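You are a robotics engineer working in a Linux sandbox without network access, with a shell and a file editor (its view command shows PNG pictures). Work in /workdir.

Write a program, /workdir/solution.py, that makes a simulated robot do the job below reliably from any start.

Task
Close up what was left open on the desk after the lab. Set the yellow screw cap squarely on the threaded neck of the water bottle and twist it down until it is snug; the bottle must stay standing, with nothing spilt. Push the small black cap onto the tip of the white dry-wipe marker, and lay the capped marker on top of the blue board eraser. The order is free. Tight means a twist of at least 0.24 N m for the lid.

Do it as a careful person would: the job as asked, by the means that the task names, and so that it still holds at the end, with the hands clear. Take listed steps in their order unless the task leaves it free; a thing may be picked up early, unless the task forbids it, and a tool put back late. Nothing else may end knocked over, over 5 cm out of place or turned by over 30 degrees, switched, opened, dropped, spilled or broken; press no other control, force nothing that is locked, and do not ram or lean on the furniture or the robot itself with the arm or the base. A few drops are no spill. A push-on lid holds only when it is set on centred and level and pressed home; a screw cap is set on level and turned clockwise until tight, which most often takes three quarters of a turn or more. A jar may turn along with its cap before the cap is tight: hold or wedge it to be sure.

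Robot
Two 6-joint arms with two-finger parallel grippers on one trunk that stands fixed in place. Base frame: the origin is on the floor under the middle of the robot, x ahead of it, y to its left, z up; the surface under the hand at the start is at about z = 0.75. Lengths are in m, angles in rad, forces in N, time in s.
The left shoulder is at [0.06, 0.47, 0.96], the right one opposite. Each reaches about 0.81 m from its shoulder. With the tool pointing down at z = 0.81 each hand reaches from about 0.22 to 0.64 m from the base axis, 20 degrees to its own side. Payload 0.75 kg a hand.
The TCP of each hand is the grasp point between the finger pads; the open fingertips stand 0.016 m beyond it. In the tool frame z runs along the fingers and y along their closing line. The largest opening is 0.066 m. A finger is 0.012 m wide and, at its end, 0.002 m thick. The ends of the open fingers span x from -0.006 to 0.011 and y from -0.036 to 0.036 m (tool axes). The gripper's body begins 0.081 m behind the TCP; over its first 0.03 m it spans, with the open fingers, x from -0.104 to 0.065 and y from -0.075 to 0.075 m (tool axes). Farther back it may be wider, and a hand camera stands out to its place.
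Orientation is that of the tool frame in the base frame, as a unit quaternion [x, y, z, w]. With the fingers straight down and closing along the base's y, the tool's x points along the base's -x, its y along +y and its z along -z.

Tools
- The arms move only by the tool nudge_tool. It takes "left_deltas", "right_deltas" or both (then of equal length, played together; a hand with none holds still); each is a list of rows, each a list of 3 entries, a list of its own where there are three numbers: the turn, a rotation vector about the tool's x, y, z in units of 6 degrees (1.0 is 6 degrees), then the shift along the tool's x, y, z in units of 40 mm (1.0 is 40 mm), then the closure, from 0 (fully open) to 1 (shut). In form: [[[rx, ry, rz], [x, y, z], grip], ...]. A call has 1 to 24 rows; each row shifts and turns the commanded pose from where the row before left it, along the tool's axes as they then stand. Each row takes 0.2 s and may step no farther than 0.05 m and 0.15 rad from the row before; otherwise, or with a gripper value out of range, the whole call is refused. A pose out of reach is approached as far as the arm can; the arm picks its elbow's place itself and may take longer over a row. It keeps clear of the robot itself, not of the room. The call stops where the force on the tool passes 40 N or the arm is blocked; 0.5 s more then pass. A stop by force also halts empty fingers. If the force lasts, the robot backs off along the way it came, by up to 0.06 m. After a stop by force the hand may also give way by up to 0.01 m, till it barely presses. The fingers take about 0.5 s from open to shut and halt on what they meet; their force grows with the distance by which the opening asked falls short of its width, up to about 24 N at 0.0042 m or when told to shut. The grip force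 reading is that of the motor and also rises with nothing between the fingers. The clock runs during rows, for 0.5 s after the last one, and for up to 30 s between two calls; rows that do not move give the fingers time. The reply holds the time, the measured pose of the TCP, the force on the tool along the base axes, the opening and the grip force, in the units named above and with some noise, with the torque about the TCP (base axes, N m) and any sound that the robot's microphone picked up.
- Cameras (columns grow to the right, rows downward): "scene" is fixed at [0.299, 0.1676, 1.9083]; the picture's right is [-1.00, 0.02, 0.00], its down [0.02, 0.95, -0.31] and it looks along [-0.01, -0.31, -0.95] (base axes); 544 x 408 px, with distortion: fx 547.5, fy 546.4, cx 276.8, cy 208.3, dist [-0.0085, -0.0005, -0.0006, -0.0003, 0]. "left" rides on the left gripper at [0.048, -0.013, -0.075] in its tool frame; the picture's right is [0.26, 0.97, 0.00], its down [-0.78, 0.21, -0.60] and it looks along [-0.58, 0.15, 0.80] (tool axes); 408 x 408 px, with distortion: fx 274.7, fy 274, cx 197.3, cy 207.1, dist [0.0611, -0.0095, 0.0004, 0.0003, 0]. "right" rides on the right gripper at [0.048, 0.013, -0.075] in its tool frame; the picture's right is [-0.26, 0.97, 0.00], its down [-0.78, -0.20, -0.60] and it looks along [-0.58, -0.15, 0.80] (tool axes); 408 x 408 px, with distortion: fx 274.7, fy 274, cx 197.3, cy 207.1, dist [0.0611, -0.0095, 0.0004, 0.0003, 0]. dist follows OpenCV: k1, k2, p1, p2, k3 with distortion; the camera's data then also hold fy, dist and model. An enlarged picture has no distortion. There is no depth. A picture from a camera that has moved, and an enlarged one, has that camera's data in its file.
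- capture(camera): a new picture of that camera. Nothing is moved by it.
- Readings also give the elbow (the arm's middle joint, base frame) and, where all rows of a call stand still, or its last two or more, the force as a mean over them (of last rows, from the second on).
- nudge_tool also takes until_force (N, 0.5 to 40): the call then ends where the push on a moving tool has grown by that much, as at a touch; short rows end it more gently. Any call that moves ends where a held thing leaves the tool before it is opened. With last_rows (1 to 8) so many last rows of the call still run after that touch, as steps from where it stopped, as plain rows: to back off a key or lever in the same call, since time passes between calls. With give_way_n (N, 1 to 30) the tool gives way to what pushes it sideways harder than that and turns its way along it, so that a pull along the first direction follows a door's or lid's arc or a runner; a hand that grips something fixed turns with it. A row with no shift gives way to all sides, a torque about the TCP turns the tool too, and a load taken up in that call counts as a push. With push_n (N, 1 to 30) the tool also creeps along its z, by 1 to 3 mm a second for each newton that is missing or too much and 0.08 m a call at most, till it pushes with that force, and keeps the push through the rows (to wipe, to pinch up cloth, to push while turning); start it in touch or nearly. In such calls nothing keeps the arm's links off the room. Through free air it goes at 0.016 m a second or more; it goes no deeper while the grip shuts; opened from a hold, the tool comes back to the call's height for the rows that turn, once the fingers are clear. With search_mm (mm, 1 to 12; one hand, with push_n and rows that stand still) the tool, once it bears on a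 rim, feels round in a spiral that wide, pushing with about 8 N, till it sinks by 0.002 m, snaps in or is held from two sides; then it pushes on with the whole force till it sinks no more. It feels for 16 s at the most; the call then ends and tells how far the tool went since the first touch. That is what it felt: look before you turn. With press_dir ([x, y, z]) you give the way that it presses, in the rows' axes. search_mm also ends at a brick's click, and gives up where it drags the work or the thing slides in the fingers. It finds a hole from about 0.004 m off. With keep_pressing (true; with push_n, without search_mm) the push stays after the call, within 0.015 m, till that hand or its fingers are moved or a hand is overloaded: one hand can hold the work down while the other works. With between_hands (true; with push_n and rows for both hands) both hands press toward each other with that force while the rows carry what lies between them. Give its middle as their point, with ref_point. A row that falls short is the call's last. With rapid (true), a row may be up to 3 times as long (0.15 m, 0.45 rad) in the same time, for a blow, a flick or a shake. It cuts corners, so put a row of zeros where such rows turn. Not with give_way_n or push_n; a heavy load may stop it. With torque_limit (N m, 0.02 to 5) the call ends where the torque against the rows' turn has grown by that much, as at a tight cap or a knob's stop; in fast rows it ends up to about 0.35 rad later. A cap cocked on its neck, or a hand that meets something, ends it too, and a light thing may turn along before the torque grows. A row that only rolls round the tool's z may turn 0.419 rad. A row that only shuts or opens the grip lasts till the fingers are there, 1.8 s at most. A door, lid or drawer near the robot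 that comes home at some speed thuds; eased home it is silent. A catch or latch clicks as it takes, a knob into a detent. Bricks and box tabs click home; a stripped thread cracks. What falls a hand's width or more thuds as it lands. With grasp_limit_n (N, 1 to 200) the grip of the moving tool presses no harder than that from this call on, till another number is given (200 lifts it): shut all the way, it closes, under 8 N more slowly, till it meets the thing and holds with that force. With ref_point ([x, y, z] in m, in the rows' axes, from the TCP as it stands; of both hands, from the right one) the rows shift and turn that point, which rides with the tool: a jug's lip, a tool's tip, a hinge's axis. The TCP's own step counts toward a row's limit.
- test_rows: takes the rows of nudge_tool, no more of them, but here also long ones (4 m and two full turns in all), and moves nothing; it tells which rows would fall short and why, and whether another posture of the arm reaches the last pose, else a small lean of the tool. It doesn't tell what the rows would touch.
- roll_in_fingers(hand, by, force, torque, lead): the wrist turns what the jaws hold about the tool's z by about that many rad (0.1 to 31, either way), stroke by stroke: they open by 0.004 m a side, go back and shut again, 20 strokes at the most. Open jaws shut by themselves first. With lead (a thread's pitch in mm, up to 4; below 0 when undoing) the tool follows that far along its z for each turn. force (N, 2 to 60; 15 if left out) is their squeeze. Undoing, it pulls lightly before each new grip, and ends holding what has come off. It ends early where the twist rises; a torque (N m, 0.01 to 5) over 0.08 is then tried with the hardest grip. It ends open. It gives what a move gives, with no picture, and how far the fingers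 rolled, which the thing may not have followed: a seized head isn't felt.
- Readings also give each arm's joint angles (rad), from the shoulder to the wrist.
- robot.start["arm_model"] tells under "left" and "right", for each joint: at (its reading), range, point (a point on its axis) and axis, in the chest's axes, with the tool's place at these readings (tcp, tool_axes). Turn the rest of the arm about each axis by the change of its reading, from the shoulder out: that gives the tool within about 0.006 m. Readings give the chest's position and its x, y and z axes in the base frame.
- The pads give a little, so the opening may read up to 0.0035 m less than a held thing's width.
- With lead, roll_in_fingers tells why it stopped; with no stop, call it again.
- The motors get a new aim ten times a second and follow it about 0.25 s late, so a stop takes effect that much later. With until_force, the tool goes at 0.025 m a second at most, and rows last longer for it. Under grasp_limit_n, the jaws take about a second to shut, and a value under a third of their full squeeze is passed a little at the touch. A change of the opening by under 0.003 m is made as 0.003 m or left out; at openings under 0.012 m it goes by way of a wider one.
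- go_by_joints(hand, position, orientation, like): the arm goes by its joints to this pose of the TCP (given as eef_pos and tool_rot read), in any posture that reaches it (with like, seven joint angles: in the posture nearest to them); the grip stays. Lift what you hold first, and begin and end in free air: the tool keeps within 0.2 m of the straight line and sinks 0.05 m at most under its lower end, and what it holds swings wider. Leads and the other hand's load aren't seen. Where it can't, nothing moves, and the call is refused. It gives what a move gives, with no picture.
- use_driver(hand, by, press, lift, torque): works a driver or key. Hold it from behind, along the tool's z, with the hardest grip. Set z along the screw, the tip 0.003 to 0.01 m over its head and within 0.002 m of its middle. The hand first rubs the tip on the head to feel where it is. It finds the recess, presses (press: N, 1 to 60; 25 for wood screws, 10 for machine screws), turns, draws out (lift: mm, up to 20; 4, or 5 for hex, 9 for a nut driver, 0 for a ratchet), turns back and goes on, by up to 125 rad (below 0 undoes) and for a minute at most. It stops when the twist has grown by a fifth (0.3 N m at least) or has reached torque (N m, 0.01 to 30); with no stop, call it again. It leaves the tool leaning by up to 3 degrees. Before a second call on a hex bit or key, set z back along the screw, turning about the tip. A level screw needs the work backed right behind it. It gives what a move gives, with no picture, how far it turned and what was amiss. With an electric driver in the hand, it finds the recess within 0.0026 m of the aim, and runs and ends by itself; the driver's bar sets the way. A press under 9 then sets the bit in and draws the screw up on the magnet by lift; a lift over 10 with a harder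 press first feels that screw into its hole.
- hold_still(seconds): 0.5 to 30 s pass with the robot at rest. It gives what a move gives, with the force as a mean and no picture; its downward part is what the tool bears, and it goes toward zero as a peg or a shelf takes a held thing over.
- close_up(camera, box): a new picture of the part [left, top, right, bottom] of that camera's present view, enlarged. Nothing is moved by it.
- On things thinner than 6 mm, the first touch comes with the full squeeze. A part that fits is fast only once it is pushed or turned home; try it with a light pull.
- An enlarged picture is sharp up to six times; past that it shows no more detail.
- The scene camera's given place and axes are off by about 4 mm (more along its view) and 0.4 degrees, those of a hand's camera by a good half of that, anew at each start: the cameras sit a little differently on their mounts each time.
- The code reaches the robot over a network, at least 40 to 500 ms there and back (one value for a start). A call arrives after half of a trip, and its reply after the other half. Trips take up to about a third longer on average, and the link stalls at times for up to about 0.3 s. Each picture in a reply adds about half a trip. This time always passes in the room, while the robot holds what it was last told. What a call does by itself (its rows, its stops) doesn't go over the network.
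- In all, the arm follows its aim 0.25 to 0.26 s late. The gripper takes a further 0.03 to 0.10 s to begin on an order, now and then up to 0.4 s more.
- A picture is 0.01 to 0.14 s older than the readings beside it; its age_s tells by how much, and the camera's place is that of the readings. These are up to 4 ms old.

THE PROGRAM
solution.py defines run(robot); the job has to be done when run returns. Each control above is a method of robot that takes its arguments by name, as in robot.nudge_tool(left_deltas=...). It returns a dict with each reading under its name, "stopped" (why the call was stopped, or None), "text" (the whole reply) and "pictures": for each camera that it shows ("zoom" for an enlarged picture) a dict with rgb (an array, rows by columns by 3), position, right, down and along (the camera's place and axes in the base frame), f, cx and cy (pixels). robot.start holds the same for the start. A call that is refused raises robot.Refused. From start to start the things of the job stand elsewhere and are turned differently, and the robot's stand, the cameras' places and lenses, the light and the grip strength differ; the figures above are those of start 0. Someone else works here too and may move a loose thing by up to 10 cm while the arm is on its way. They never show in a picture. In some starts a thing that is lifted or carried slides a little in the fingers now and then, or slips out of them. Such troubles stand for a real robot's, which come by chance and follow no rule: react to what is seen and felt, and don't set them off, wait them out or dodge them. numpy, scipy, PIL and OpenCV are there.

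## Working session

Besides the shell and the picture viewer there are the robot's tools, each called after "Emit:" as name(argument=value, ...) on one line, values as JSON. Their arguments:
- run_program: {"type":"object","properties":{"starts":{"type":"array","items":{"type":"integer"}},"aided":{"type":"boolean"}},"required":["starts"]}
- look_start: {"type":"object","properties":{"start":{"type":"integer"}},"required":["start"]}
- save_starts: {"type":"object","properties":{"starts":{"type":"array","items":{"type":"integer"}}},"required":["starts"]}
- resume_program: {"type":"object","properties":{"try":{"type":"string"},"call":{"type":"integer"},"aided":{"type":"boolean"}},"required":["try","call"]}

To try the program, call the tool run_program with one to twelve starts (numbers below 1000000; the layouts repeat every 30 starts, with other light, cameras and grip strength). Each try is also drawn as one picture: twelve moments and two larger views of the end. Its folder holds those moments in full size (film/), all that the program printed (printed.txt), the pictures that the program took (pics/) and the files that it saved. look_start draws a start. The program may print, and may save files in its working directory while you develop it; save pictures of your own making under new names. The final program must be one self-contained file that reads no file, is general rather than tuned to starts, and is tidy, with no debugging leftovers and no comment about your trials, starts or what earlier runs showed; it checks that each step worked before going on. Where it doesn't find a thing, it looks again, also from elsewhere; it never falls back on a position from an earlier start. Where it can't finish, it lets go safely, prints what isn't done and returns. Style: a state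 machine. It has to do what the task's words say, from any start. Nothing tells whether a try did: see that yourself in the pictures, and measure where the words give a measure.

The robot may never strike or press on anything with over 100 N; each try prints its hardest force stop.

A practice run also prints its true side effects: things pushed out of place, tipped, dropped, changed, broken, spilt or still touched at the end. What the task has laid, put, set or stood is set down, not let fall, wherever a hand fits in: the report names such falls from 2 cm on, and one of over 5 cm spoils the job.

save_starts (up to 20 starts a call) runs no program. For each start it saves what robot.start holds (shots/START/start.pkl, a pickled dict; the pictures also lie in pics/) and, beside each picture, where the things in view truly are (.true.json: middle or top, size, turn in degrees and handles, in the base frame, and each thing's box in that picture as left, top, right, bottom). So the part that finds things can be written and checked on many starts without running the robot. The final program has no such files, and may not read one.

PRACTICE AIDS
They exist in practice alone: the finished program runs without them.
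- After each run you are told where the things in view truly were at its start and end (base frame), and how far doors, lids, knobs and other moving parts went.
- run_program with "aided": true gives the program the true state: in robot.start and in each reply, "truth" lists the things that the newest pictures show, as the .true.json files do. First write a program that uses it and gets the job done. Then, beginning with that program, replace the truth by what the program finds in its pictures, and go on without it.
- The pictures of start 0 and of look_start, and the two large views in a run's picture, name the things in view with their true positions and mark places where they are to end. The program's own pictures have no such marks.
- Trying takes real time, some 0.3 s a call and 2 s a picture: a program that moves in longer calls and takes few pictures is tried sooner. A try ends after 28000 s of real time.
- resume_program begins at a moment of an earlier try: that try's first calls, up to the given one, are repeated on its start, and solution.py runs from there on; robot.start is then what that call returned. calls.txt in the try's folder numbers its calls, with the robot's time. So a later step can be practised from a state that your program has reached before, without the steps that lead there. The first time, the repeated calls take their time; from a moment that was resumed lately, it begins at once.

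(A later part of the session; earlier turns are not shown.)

View /workdir/dev/o.png

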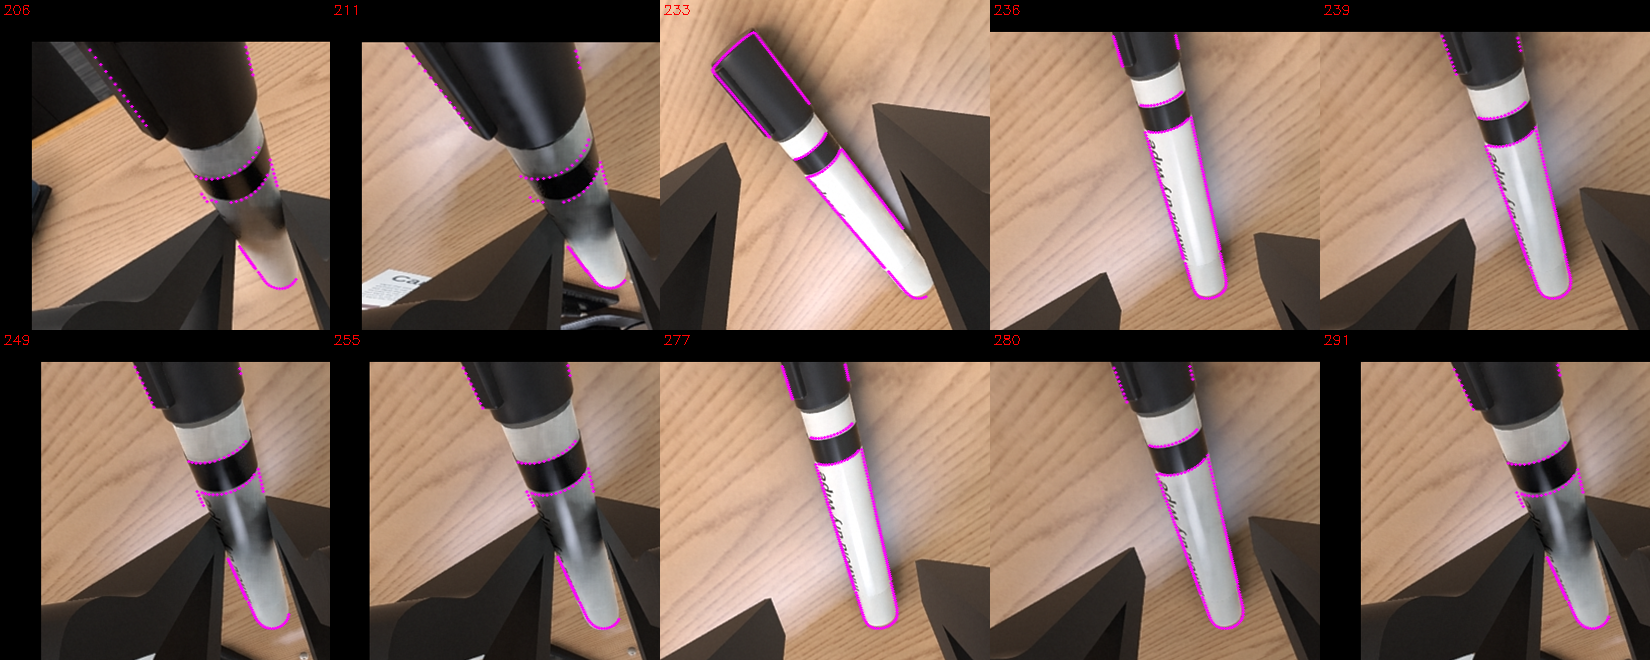

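```bash
cd /workdir; ls; ls src dev; wc -l src/*.py; cat dev/build.sh; cat src/a_geometry.py src/b_vision.py
```

```text
dev
pics
runs
shots
solution.py
src
start0
dev:
D.npy
__pycache__
build.sh
core.py
dims.py
extract.py
fake.py
fing0.py
fing1.py
fing2.py
fit0.py
fr.py
fr2.py
got.pkl
grip0.py
h.py
kin.py
lay.py
lib.py
look.py
m0.png
m12.png
m18.png
m24.png
m6.png
mont.py
o.png
o1.png
o2.png
ortho0.py
ov.py
plot.py
reg0.py
reg1.py
replay.py
show.py
sub.py
t_21.py
t_b.py
t_bot.py
t_c.py
t_cov.py
t_d.py
t_det.py
t_dim.py
t_e.py
t_e2.py
t_fit.py
t_fr.py
t_ik.py
t_k.py
t_lid.py
t_m.py
t_map.py
t_p2.py
t_plan.py
t_prof.py
t_prof2.py
t_prof3.py
t_prof4.py
t_q.py
t_sv.py
t_wall.py
t_y.py
tab.py
tab2.py
v_004_start3.pkl
v_004_start8.pkl
v_006_start0.pkl
v_010_start10.pkl
v_013_start11.pkl
v_013_start21.pkl
v_013_start22.pkl
v_013_start27.pkl
v_013_start28.pkl
v_013_start37.pkl
v_013_start4.pkl
v_013_start5.pkl
vis.py

src:
a_geometry.py
b_vision.py
c_arm.py
d_things.py
e_plan.py
f_job.py
g_states.py
  163 src/a_geometry.py
  374 src/b_vision.py
  318 src/c_arm.py
  240 src/d_things.py
  256 src/e_plan.py
  245 src/f_job.py
  403 src/g_states.py
 1999 total
#!/bin/bash
cat /workdir/src/[a-z]_*.py > /workdir/dev/core.py
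import copy
from collections import namedtuple
from contextlib import contextmanager
from functools import lru_cache

import cv2
import numpy as np
from scipy.optimize import least_squares
from scipy.spatial import cKDTree
from scipy.spatial.transform import Rotation

MM = 0.001
DEG = np.pi / 180
DESK_Z = 0.75
UP = np.array([0.0, 0.0, 1.0])


class Setback(Exception):
    """A step did not work; the state machine looks again and decides anew."""


# ------------------------------------------------------------------ geometry

def unit(v):
    return np.asarray(v, float) / np.linalg.norm(v)


def flat(v):
    return np.array([v[0], v[1], 0.0])


def heading(angle):
    return np.array([np.cos(angle), np.sin(angle), 0.0])


def azimuth(v):
    return float(np.arctan2(v[1], v[0]))


def wrap(angle):
    return (angle + np.pi) % (2 * np.pi) - np.pi


def angle_between(a, b):
    return float(np.arctan2(np.linalg.norm(np.cross(a, b)), np.dot(a, b)))


def rot_x(a):
    c, s = np.cos(a), np.sin(a)
    return np.array([[1, 0, 0], [0, c, -s], [0, s, c]])


def rot_y(a):
    c, s = np.cos(a), np.sin(a)
    return np.array([[c, 0, s], [0, 1, 0], [-s, 0, c]])


def rot_z(a):
    c, s = np.cos(a), np.sin(a)
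    return np.array([[c, -s, 0], [s, c, 0], [0, 0, 1]])


def turn(vector):
    return cv2.Rodrigues(np.array(vector, float))[0]


def turn_of(matrix):
    return Rotation.from_matrix(matrix).as_rotvec()


def swing(a, b):
    """The least turn that takes direction a to direction b."""
    axis = np.cross(a, b)
    if np.linalg.norm(axis) < 1e-9:
        axis = np.cross(a, np.eye(3)[np.argmin(np.abs(a))])
    return turn(unit(axis) * angle_between(a, b))


def pointing(yaw, lean=0.0, roll=0.0):
    """Tool axes: fingers down, the camera looking toward `yaw`, then leant that way and rolled."""
    return rot_z(yaw) @ rot_y(-lean) @ np.diag([-1.0, 1.0, -1.0]) @ rot_z(roll)


def frame(z, y):
    """Axes with this z, and a y as near to the given one as can be."""
    x = unit(np.cross(y, z))
    return np.array([x, np.cross(unit(z), x), unit(z)]).T


class Pose:
    def __init__(self, p=(0, 0, 0), R=np.eye(3)):
        self.p, self.R = np.array(p, float), np.array(R, float)

    def __matmul__(self, other):
        return Pose(self.p + self.R @ other.p, self.R @ other.R)

    def inverse(self):
        return Pose(-self.R.T @ self.p, self.R.T)

    def place(self, points):
        return np.asarray(points) @ self.R.T + self.p

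    def local(self, points):
        return (np.asarray(points) - self.p) @ self.R

    def moved(self, shift, rotation=(0, 0, 0)):
        """Shifted, and turned about its own origin, along the outer frame's axes."""
        return Pose(self.p + shift, turn(rotation) @ self.R)

    def gap_to(self, other):
        return np.r_[other.p - self.p, turn_of(other.R @ self.R.T)]

    def toward(self, other, share):
        gap = self.gap_to(other) * share
        return self.moved(gap[:3], gap[3:])

    @property
    def axis(self):
        return self.R[:, 2]


# ---------------------------------------------------------------- kinematics

UPPER_ARM = np.array([0.05955, 0.0, 0.3])
FOREARM, HAND = 0.3, 0.1998
JOINT_LOW = np.array([-3.05, -1.81, 0.04, -3.05, -1.83, -3.05])
JOINT_HIGH = np.array([3.05, 1.22, 3.10, 3.05, 2.19, 3.05])


def chain(shoulder, q):
    """The tool's pose, and a point on each joint's axis with that axis."""
    upper = rot_z(q[0]) @ rot_y(q[1])
    elbow = shoulder + upper @ UPPER_ARM
    fore = upper @ rot_y(q[2] - np.pi / 2)
    wrist = elbow + FOREARM * fore[:, 0]
    hand = fore @ rot_x(q[3]) @ rot_y(q[4])
    tool = Pose(wrist + HAND * hand[:, 0], hand @ rot_x(q[5]) @ rot_y(np.pi / 2))
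    points = np.array([shoulder, shoulder, elbow, wrist, wrist, wrist])
    axes = np.array([UP, upper[:, 1], upper[:, 1], fore[:, 0], hand[:, 1], hand[:, 0]])
    return tool, points, axes


def jacobian(shoulder, q):
    tool, points, axes = chain(shoulder, q)
    return np.hstack([np.cross(axes, tool.p - points), axes]).T


def joints_for(shoulder, tool):
    """Joint angles (elbow up, wrist bent forward) for a tool pose, or None where it is out of reach."""
    w = tool.p - HAND * tool.axis - shoulder
    upper, bend = np.linalg.norm(UPPER_ARM), np.arctan2(UPPER_ARM[0], UPPER_ARM[2])
    cosine = (w @ w - upper ** 2 - FOREARM ** 2) / (2 * upper * FOREARM)
    if abs(cosine) >= 1:
        return None
    elbow = np.arccos(cosine)
    lift = np.arctan2(np.hypot(w[0], w[1]), w[2]) - np.arctan2(
        FOREARM * np.sin(elbow), upper + FOREARM * cosine)
    arm = [azimuth(w), lift - bend, elbow + bend]
    m = (rot_z(arm[0]) @ rot_y(lift + elbow - np.pi / 2)).T @ tool.R @ rot_y(-np.pi / 2)
    return np.array(arm + [np.arctan2(m[1, 0], -m[2, 0]), np.arccos(np.clip(m[0, 0], -1, 1)),
                           np.arctan2(m[0, 1], m[0, 2])])


# ------------------------------------------------------------------ pictures

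class View:
    """An undistorted picture with the pose of its camera."""

    def __init__(self, picture):
        self.K = np.array([[picture["f"], 0, picture["cx"]],
                           [0, picture.get("fy", picture["f"]), picture["cy"]], [0, 0, 1.0]])
        self.rgb = np.ascontiguousarray(picture["rgb"])
        self.size = self.rgb.shape[1::-1]
        if "dist" in picture:
            maps = cv2.initUndistortRectifyMap(self.K, np.array(picture["dist"], float), None,
                                               self.K, self.size, cv2.CV_32FC1)
            self.rgb = cv2.remap(self.rgb, *maps, cv2.INTER_CUBIC)
        axes = np.array([picture["right"], picture["down"], picture["along"]]).T
        self.pose = Pose(picture["position"], Rotation.from_matrix(axes).as_matrix())
        self.hidden = np.zeros(self.size[::-1], bool)
        wood = self.rgb[is_wood(self.rgb)]
        self.wood = np.median(wood, 0) if len(wood) > 500 else np.array([190.0, 145.0, 105.0])

    def project(self, points):
        d = self.pose.local(points) @ self.K.T
        return d[..., :2] / np.maximum(d[..., 2:], 1e-4)

    def rays(self, pixels):
        pixels = np.asarray(pixels, float)
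        straight = np.concatenate([pixels, np.ones_like(pixels[..., :1])], -1)
        return straight @ np.linalg.inv(self.K).T @ self.pose.R.T

    def on_level(self, pixels, z=DESK_Z):
        d = self.rays(pixels)
        return self.pose.p + d * (z - self.pose.p[2]) / np.minimum(d[..., 2:], -1e-6)

    def homography(self, z=DESK_Z):
        x, y, height = self.pose.p
        return self.K @ self.pose.R.T @ np.array([[1, 0, -x], [0, 1, -y], [0, 0, z - height]])

    def pixels(self):
        return np.stack(np.meshgrid(np.arange(self.size[0]), np.arange(self.size[1])), -1)

    def pixel_size(self, point):
        return self.pose.local(point)[2] / self.K[0, 0]

    def shows(self, points, margin=3):
        u = np.round(self.project(np.atleast_2d(points))).astype(int)
        inside = np.all((u >= margin) & (u < np.array(self.size) - margin), -1)
        inside[inside] = ~self.hidden[u[inside, 1], u[inside, 0]]
        return inside

    def colours(self, points):
        pixels = self.project(points).astype(np.float32)
        return cv2.remap(self.rgb, pixels[None, :, 0], pixels[None, :, 1], cv2.INTER_LINEAR)[0].astype(np.float32)

    def hide(self, points, margin):
        """Marks the outline of a convex part as hiding what lies behind it."""
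        points = points[self.pose.local(points)[:, 2] > 5 * MM]
        if len(points) >= 3:
            hull = cv2.convexHull(np.clip(self.project(points), -2e4, 2e4).astype(np.int32))
            mask = cv2.fillConvexPoly(np.zeros(self.hidden.shape, np.uint8), hull, 1)
            self.hidden = self.hidden | grow(mask, 2 * margin + 1)


def shrink(mask, n):
    return cv2.erode(mask.astype(np.uint8), np.ones((n, n), np.uint8), borderValue=0) > 0


def grow(mask, n):
    return cv2.dilate(mask.astype(np.uint8), np.ones((n, n), np.uint8)) > 0


def blur(image, sigma, mask=None):
    if mask is None:
        return cv2.GaussianBlur(image, (0, 0), sigma)
    weight = mask.astype(np.float32)
    return blur(image * weight, sigma) / (blur(weight, sigma) + 1e-4)


def channels(rgb):
    return np.moveaxis(np.asarray(rgb, np.float32), -1, 0)


def is_wood(rgb):
    r, g, b = channels(blur(rgb, 1.0))
    return (r > 60) & (r - b > 0.13 * r) & (r > 1.04 * g) & (b > 0.3 * r)


def lightness(rgb):
    return np.log(np.maximum(np.asarray(rgb, np.float32) @ np.float32([0.2, 0.45, 0.35]), 0) + 10)


def grain(shade, mask):
    detail = blur(shade, 0.8, mask) - blur(shade, 4.0, mask)
    contrast = np.sqrt(blur(detail * detail, 12, mask) + 0.004 ** 2)
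    return np.clip(detail / contrast, -2.5, 2.5) * mask


class DeskMap:
    """The desk top's wood grain seen from above. It tells where a hand camera truly is."""

    CELL, ORIGIN, SIZE = 0.5 * MM, np.array([0.05, -0.7]), (1800, 2000)

    def __init__(self):
        self.to_metres = np.array([[self.CELL, 0, self.ORIGIN[0]],
                                   [0, self.CELL, self.ORIGIN[1]], [0, 0, 1]])
        self.shade = np.zeros(self.SIZE[::-1], np.float32)
        self.wood = np.zeros(self.SIZE[::-1], bool)

    def add(self, view):
        """Fills in the wood that this view shows and the map lacks."""
        warp = view.homography() @ self.to_metres
        rays = view.rays(view.pixels())
        sharp = (DESK_Z - view.pose.p[2]) / np.minimum(rays[..., 2], -1e-6) < 1.6 * MM * view.K[0, 0]
        usable = shrink(is_wood(view.rgb) & ~view.hidden & sharp, 5).astype(np.uint8)
        wood = cv2.warpPerspective(usable, warp, self.SIZE, flags=cv2.WARP_INVERSE_MAP) > 0
        shade = cv2.warpPerspective(lightness(view.rgb), warp, self.SIZE,
                                    flags=cv2.INTER_CUBIC | cv2.WARP_INVERSE_MAP)
        coarse = blur(shade[::4, ::4].copy(), 5, wood[::4, ::4])
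        new = wood & ~self.wood
        self.shade[new] = (shade - cv2.resize(coarse, self.SIZE))[new]
        self.wood |= wood

    def expected(self, view):
        """The grain as this view should show it, and where it is known."""
        warp = view.homography() @ self.to_metres
        triple = np.array([[3, 0, 1], [0, 3, 1], [0, 0, 1.0]])
        large = cv2.warpPerspective(self.shade, triple @ warp, (3 * view.size[0], 3 * view.size[1]))
        shade = cv2.resize(large, view.size, interpolation=cv2.INTER_AREA)
        known = cv2.warpPerspective(self.wood.astype(np.uint8), warp, view.size,
                                    flags=cv2.INTER_NEAREST) > 0
        rays = view.rays(view.pixels())
        known &= rays[..., 2] < -0.25 * np.linalg.norm(rays, axis=-1)
        return grain(shade, known), known

    def match_patches(self, view, seen, wood, reach, half=18, step=14):
        """Moves the view's pose to where most patches of grain agree; gives their number."""
        expected = np.pad(self.expected(view)[0], reach)
        cover = cv2.blur(wood.astype(np.float32), (2 * half + 1,) * 2)
        pairs = []
        for y in range(half, view.size[1] - half, step):
            for x in range(half, view.size[0] - half, step):
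                if cover[y, x] < 0.85:
                    continue
                patch = seen[y - half:y + half + 1, x - half:x + half + 1]
                window = expected[y - half:y + half + 2 * reach + 1, x - half:x + half + 2 * reach + 1]
                score = cv2.matchTemplate(window, patch, cv2.TM_CCORR) / ((patch * patch).sum() + 1)
                row, column = np.unravel_index(score.argmax(), score.shape)
                if score[row, column] > 0.35:
                    pairs.append((x, y, x + column - reach, y + row - reach))
        if len(pairs) < 12:
            return 0
        pairs = np.array(pairs, float)
        pixels, points = pairs[:, :2].copy(), view.on_level(pairs[:, 2:])
        found, _, _, agreeing = cv2.solvePnPRansac(
            points, pixels, view.K, None, iterationsCount=1500, reprojectionError=2.0,
            confidence=0.9999, flags=cv2.SOLVEPNP_AP3P)
        if not found or len(agreeing) < 10:
            return 0
        pixels, points, start = pixels[agreeing.ravel()], points[agreeing.ravel()], view.pose

        def misfit(x):
            view.pose = start.moved(x[:3], x[3:])
            return np.r_[(view.project(points) - pixels).ravel(), x[:3] / 0.01, x[3:] / 0.05]

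        misfit(least_squares(misfit, np.zeros(6)).x)
        return len(agreeing)

    def align(self, view, seen, wood):
        """Polishes the view's pose pixel by pixel; gives its covariance, or None on a poor match."""
        local = view.rays(view.pixels()) @ view.pose.R
        seen_slope = np.gradient(seen)
        for _ in range(6):
            expected, known = self.expected(view)
            use = shrink(known & wood, 3)
            if use.sum() < 5000:
                return None
            likeness = blur(expected * seen, 8, use) / np.sqrt(
                blur(expected ** 2, 8, use) * blur(seen ** 2, 8, use) + 1e-6)
            x, y = local[use, 0], local[use, 1]
            nearness = local[use] @ view.pose.R[2] / (DESK_Z - view.pose.p[2])
            zero = np.zeros_like(x)
            across = np.stack([nearness, zero, -x * nearness, -x * y, 1 + x * x, -y], -1)
            along = np.stack([zero, nearness, -y * nearness, -1 - y * y, x * y, x], -1)
            first, second = (view.K[0, 0] * (gx[use, None] * across + gy[use, None] * along)
                             for gy, gx in (np.gradient(expected), seen_slope))
            weight = np.clip(likeness[use, None], 0, 1) ** 3
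            normal = (first * weight).T @ second
            normal = (normal + normal.T) / 2
            if np.linalg.eigvalsh(normal)[0] <= 0:
                return None
            step = np.linalg.solve(normal, ((first + second) / 2 * weight).T @ (seen - expected)[use])
            view.pose = view.pose.moved(view.pose.R @ step[:3], view.pose.R @ step[3:])
            if np.abs(step).max() < 1e-4:
                break
        good = likeness[use] > 0.6
        if good.mean() < 0.45 or good.sum() < 4000:
            return None
        axes = np.kron(np.eye(2), view.pose.R)
        return 10 * axes @ np.linalg.inv(normal) @ axes.T

    def locate(self, view):
        """Corrects the view's pose in place; gives its covariance, or None and leaves the pose."""
        wood = shrink(is_wood(view.rgb) & ~view.hidden, 7)
        seen, guess = grain(lightness(view.rgb), wood), view.pose
        for reaches in ((6,), (45, 6)):
            if all(self.match_patches(view, seen, wood, reach) for reach in reaches):
                covariance = self.align(view, seen, wood)
                if covariance is not None:
                    return covariance
            view.pose = guess
        return None


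# ----------------------------------------------------------- fitting outlines

def yellowness(rgb):
    r, g, b = channels(rgb)
    return (np.minimum(r, 1.25 * g) - b - 1.5 * np.maximum(r - 1.25 * g, 0)) / (r + b + 30)


def whiteness(rgb):
    r, _, b = channels(rgb)
    return 0.5 * np.log(np.maximum(b, 0) + 10) - np.abs(r - b) / (r + b + 30) * 2


def blackness(rgb):
    return -0.5 * np.log(np.maximum(channels(rgb)[0], 0) + 15)


def yellow_edge(inner, outer):
    return yellowness(inner) - yellowness(outer)


def black_edge(inner, outer):
    return blackness(inner) - blackness(outer)


def white_edge(inner, outer):
    """White plastic in the shade may be duller than what lies behind it; so any change of colour counts a little."""
    r, g, b = channels(np.log(np.maximum(inner, 0) + 10) - np.log(np.maximum(outer, 0) + 10))
    change = np.sqrt((0.6 * g) ** 2 + (0.7 * (r - b)) ** 2 + (1.5 * (r + b - 2 * g)) ** 2)
    pale = np.clip((whiteness(inner) - 1.5) / 0.3, 0, 1)
    return np.maximum(whiteness(inner) - whiteness(outer), pale * np.minimum(1.5 * change, 0.12 + 0.4 * change))


def ring(radius, z, n=48):
    a = np.linspace(0, 2 * np.pi, n, endpoint=False)
    return np.stack([radius * np.cos(a), radius * np.sin(a), np.full(n, z)], -1)


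def turned(*profile):
    """Points on a round body about z, from (radius, z) pairs in millimetres."""
    return np.vstack([ring(r * MM, z * MM) for r, z in profile])


class Outline:
    """The outline of a convex body, where the edge's `score` is `least` or more; `keep` picks a part of it."""

    def __init__(self, body, score, least, keep=None):
        self.body, self.score, self.least, self.keep = body, score, least, keep

    def edges(self, view, pose):
        """Points of the body that lie on the edge in this view, with the edge's normals."""
        pixels = view.project(pose.place(self.body))
        order = cv2.convexHull(pixels.astype(np.float32), returnPoints=False).ravel()
        order = np.r_[order, order[0]]
        sides = np.diff(pixels[order], axis=0)
        lengths = np.linalg.norm(sides, axis=1) + 1e-9
        ends = np.cumsum(lengths)
        at = np.linspace(0, ends[-1], int(np.clip(ends[-1] / 2.5, 24, 220)), endpoint=False)
        side = np.searchsorted(ends, at, side="right")
        share = (1 - (ends[side] - at) / lengths[side])[:, None]
        points = self.body[order[side]] * (1 - share) + self.body[order[side + 1]] * share
        normals = np.stack([sides[side, 1], -sides[side, 0]], -1) / lengths[side, None]
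        outward = np.sum(normals * (pixels[order[side]] - pixels.mean(0)), 1) > 0
        kept = slice(None) if self.keep is None else self.keep(points, pose.local(view.pose.p))
        return points[kept], np.where(outward[:, None], normals, -normals)[kept]


class Border:
    """A line around a round body, with the outer side of its edge along z (`way` 1) or against it (-1)."""

    def __init__(self, radius, z, way, score, least):
        self.body, self.way, self.score, self.least = turned((radius, z)), way, score, least

    def edges(self, view, pose):
        eye = pose.local(view.pose.p) - self.body
        outward = self.body * [1, 1, 0] / self.body[0, 0]
        points = self.body[np.sum(eye * outward, 1) > 0.45 * np.linalg.norm(eye[:, :2], axis=1)]
        pixels, around, along = (view.project(pose.place(points + step))
                                 for step in (0, 0.01 * np.cross(UP, points), self.way * 0.1 * MM * UP))
        normals = (around - pixels)[:, ::-1] * [1, -1]
        normals *= np.sign(np.sum(normals * (along - pixels), 1, keepdims=True))
        return points, normals / (np.linalg.norm(normals, axis=1, keepdims=True) + 1e-9)


def find_edges(view, pixels, normals, score, reach, least):
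    """How far along each normal the edge lies; NaN where none shows."""
    steps = np.arange(-2 * reach - 7, 2 * reach + 8) / 2
    at = (pixels[:, None] + normals[:, None] * steps[:, None]).astype(np.float32)
    colours = cv2.remap(view.rgb.astype(np.float32), at[..., 0], at[..., 1], cv2.INTER_LINEAR)
    blocked = cv2.remap(view.hidden.astype(np.uint8), at[..., 0], at[..., 1], cv2.INTER_NEAREST,
                        borderValue=1)
    fall = score((colours[:, 2:-12] + colours[:, 4:-10]) / 2, (colours[:, 10:-4] + colours[:, 12:-2]) / 2)
    fall[grow_along(blocked, 9)[:, 7:-7]] = 0
    best = np.argmax(fall * np.exp(-0.5 * (steps[7:-7] / (1.2 * reach + 1)) ** 2), axis=1)
    rows = np.arange(len(best))
    window = colours[rows[:, None], best[:, None] + np.arange(1, 14)]
    inner, outer = window[:, :2].mean(1), window[:, -2:].mean(1)
    contrast = inner - outer
    share = np.einsum("nkc,nc->nk", window - outer[:, None], contrast) / (
        np.sum(contrast ** 2, 1, keepdims=True) + 1)
    offset = steps[best + 7] + (np.clip(share, 0, 1).sum(1) - 6.5) / 2
    return np.where(fall[rows, best] > least, offset, np.nan)


def grow_along(mask, n):
    return cv2.dilate(mask.astype(np.uint8), np.ones((1, n), np.uint8)) > 0


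class Fit:
    """A fitted pose, the share of the outline in sight, and the share of that which agreed."""

    def __init__(self, pose, in_sight=0.0, agreed=0.0):
        self.pose, self.in_sight, self.agreed = pose, in_sight, agreed

    def holds(self, in_sight=0.5, agreed=0.6):
        return self.in_sight >= in_sight and self.agreed >= agreed


def fit_outline(views, parts, pose_of, spread, search):
    """Fits the pose `pose_of(x)` so that the parts' edges lie on edges in the views.

    `spread` tells how far each x may be from zero and `search` how far, in metres, an edge may
    be from its place.
    """
    x = np.zeros(len(spread))
    for search_share in (1.0, 0.5, 0.25, 0.0, 0.0):
        pose, found, total, in_sight = pose_of(x), [], 0, 0
        for view in views:
            if view.pose.local(pose.p)[2] < 0.02:
                continue
            size = view.pixel_size(pose.p)
            reach = int(np.clip(search * search_share / size, 2, 40))
            for part in parts:
                points, normals = part.edges(view, pose)
                total += len(points)
                shown = view.shows(pose.place(points)) if len(points) else np.zeros(0, bool)
                if not shown.any():
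                    continue
                points, normals = points[shown], normals[shown]
                pixels = view.project(pose.place(points))
                offset = find_edges(view, pixels, normals, part.score, reach, part.least)
                ok = ~np.isnan(offset)
                in_sight += len(points)
                found.append((view, points[ok], normals[ok], pixels[ok] + normals[ok] * offset[ok, None],
                              max(0.5, 0.25 * MM / size)))
        if sum(len(entry[1]) for entry in found) < 8:
            return Fit(pose)

        def distances(y):
            placed = pose_of(y)
            return np.concatenate([np.sum((v.project(placed.place(p)) - e) * n, 1) / noise
                                   for v, p, n, e, noise in found])

        softness = 1 + 6 * search_share

        def misfit(y):
            d = distances(y)
            return np.r_[np.sign(d) * softness * np.sqrt(np.log1p((d / softness) ** 2)), y / spread]

        x = least_squares(misfit, x, x_scale=spread, max_nfev=25).x
    return Fit(pose_of(x), in_sight / total, np.sum(np.abs(distances(x)) < 2.2) / in_sight)
```

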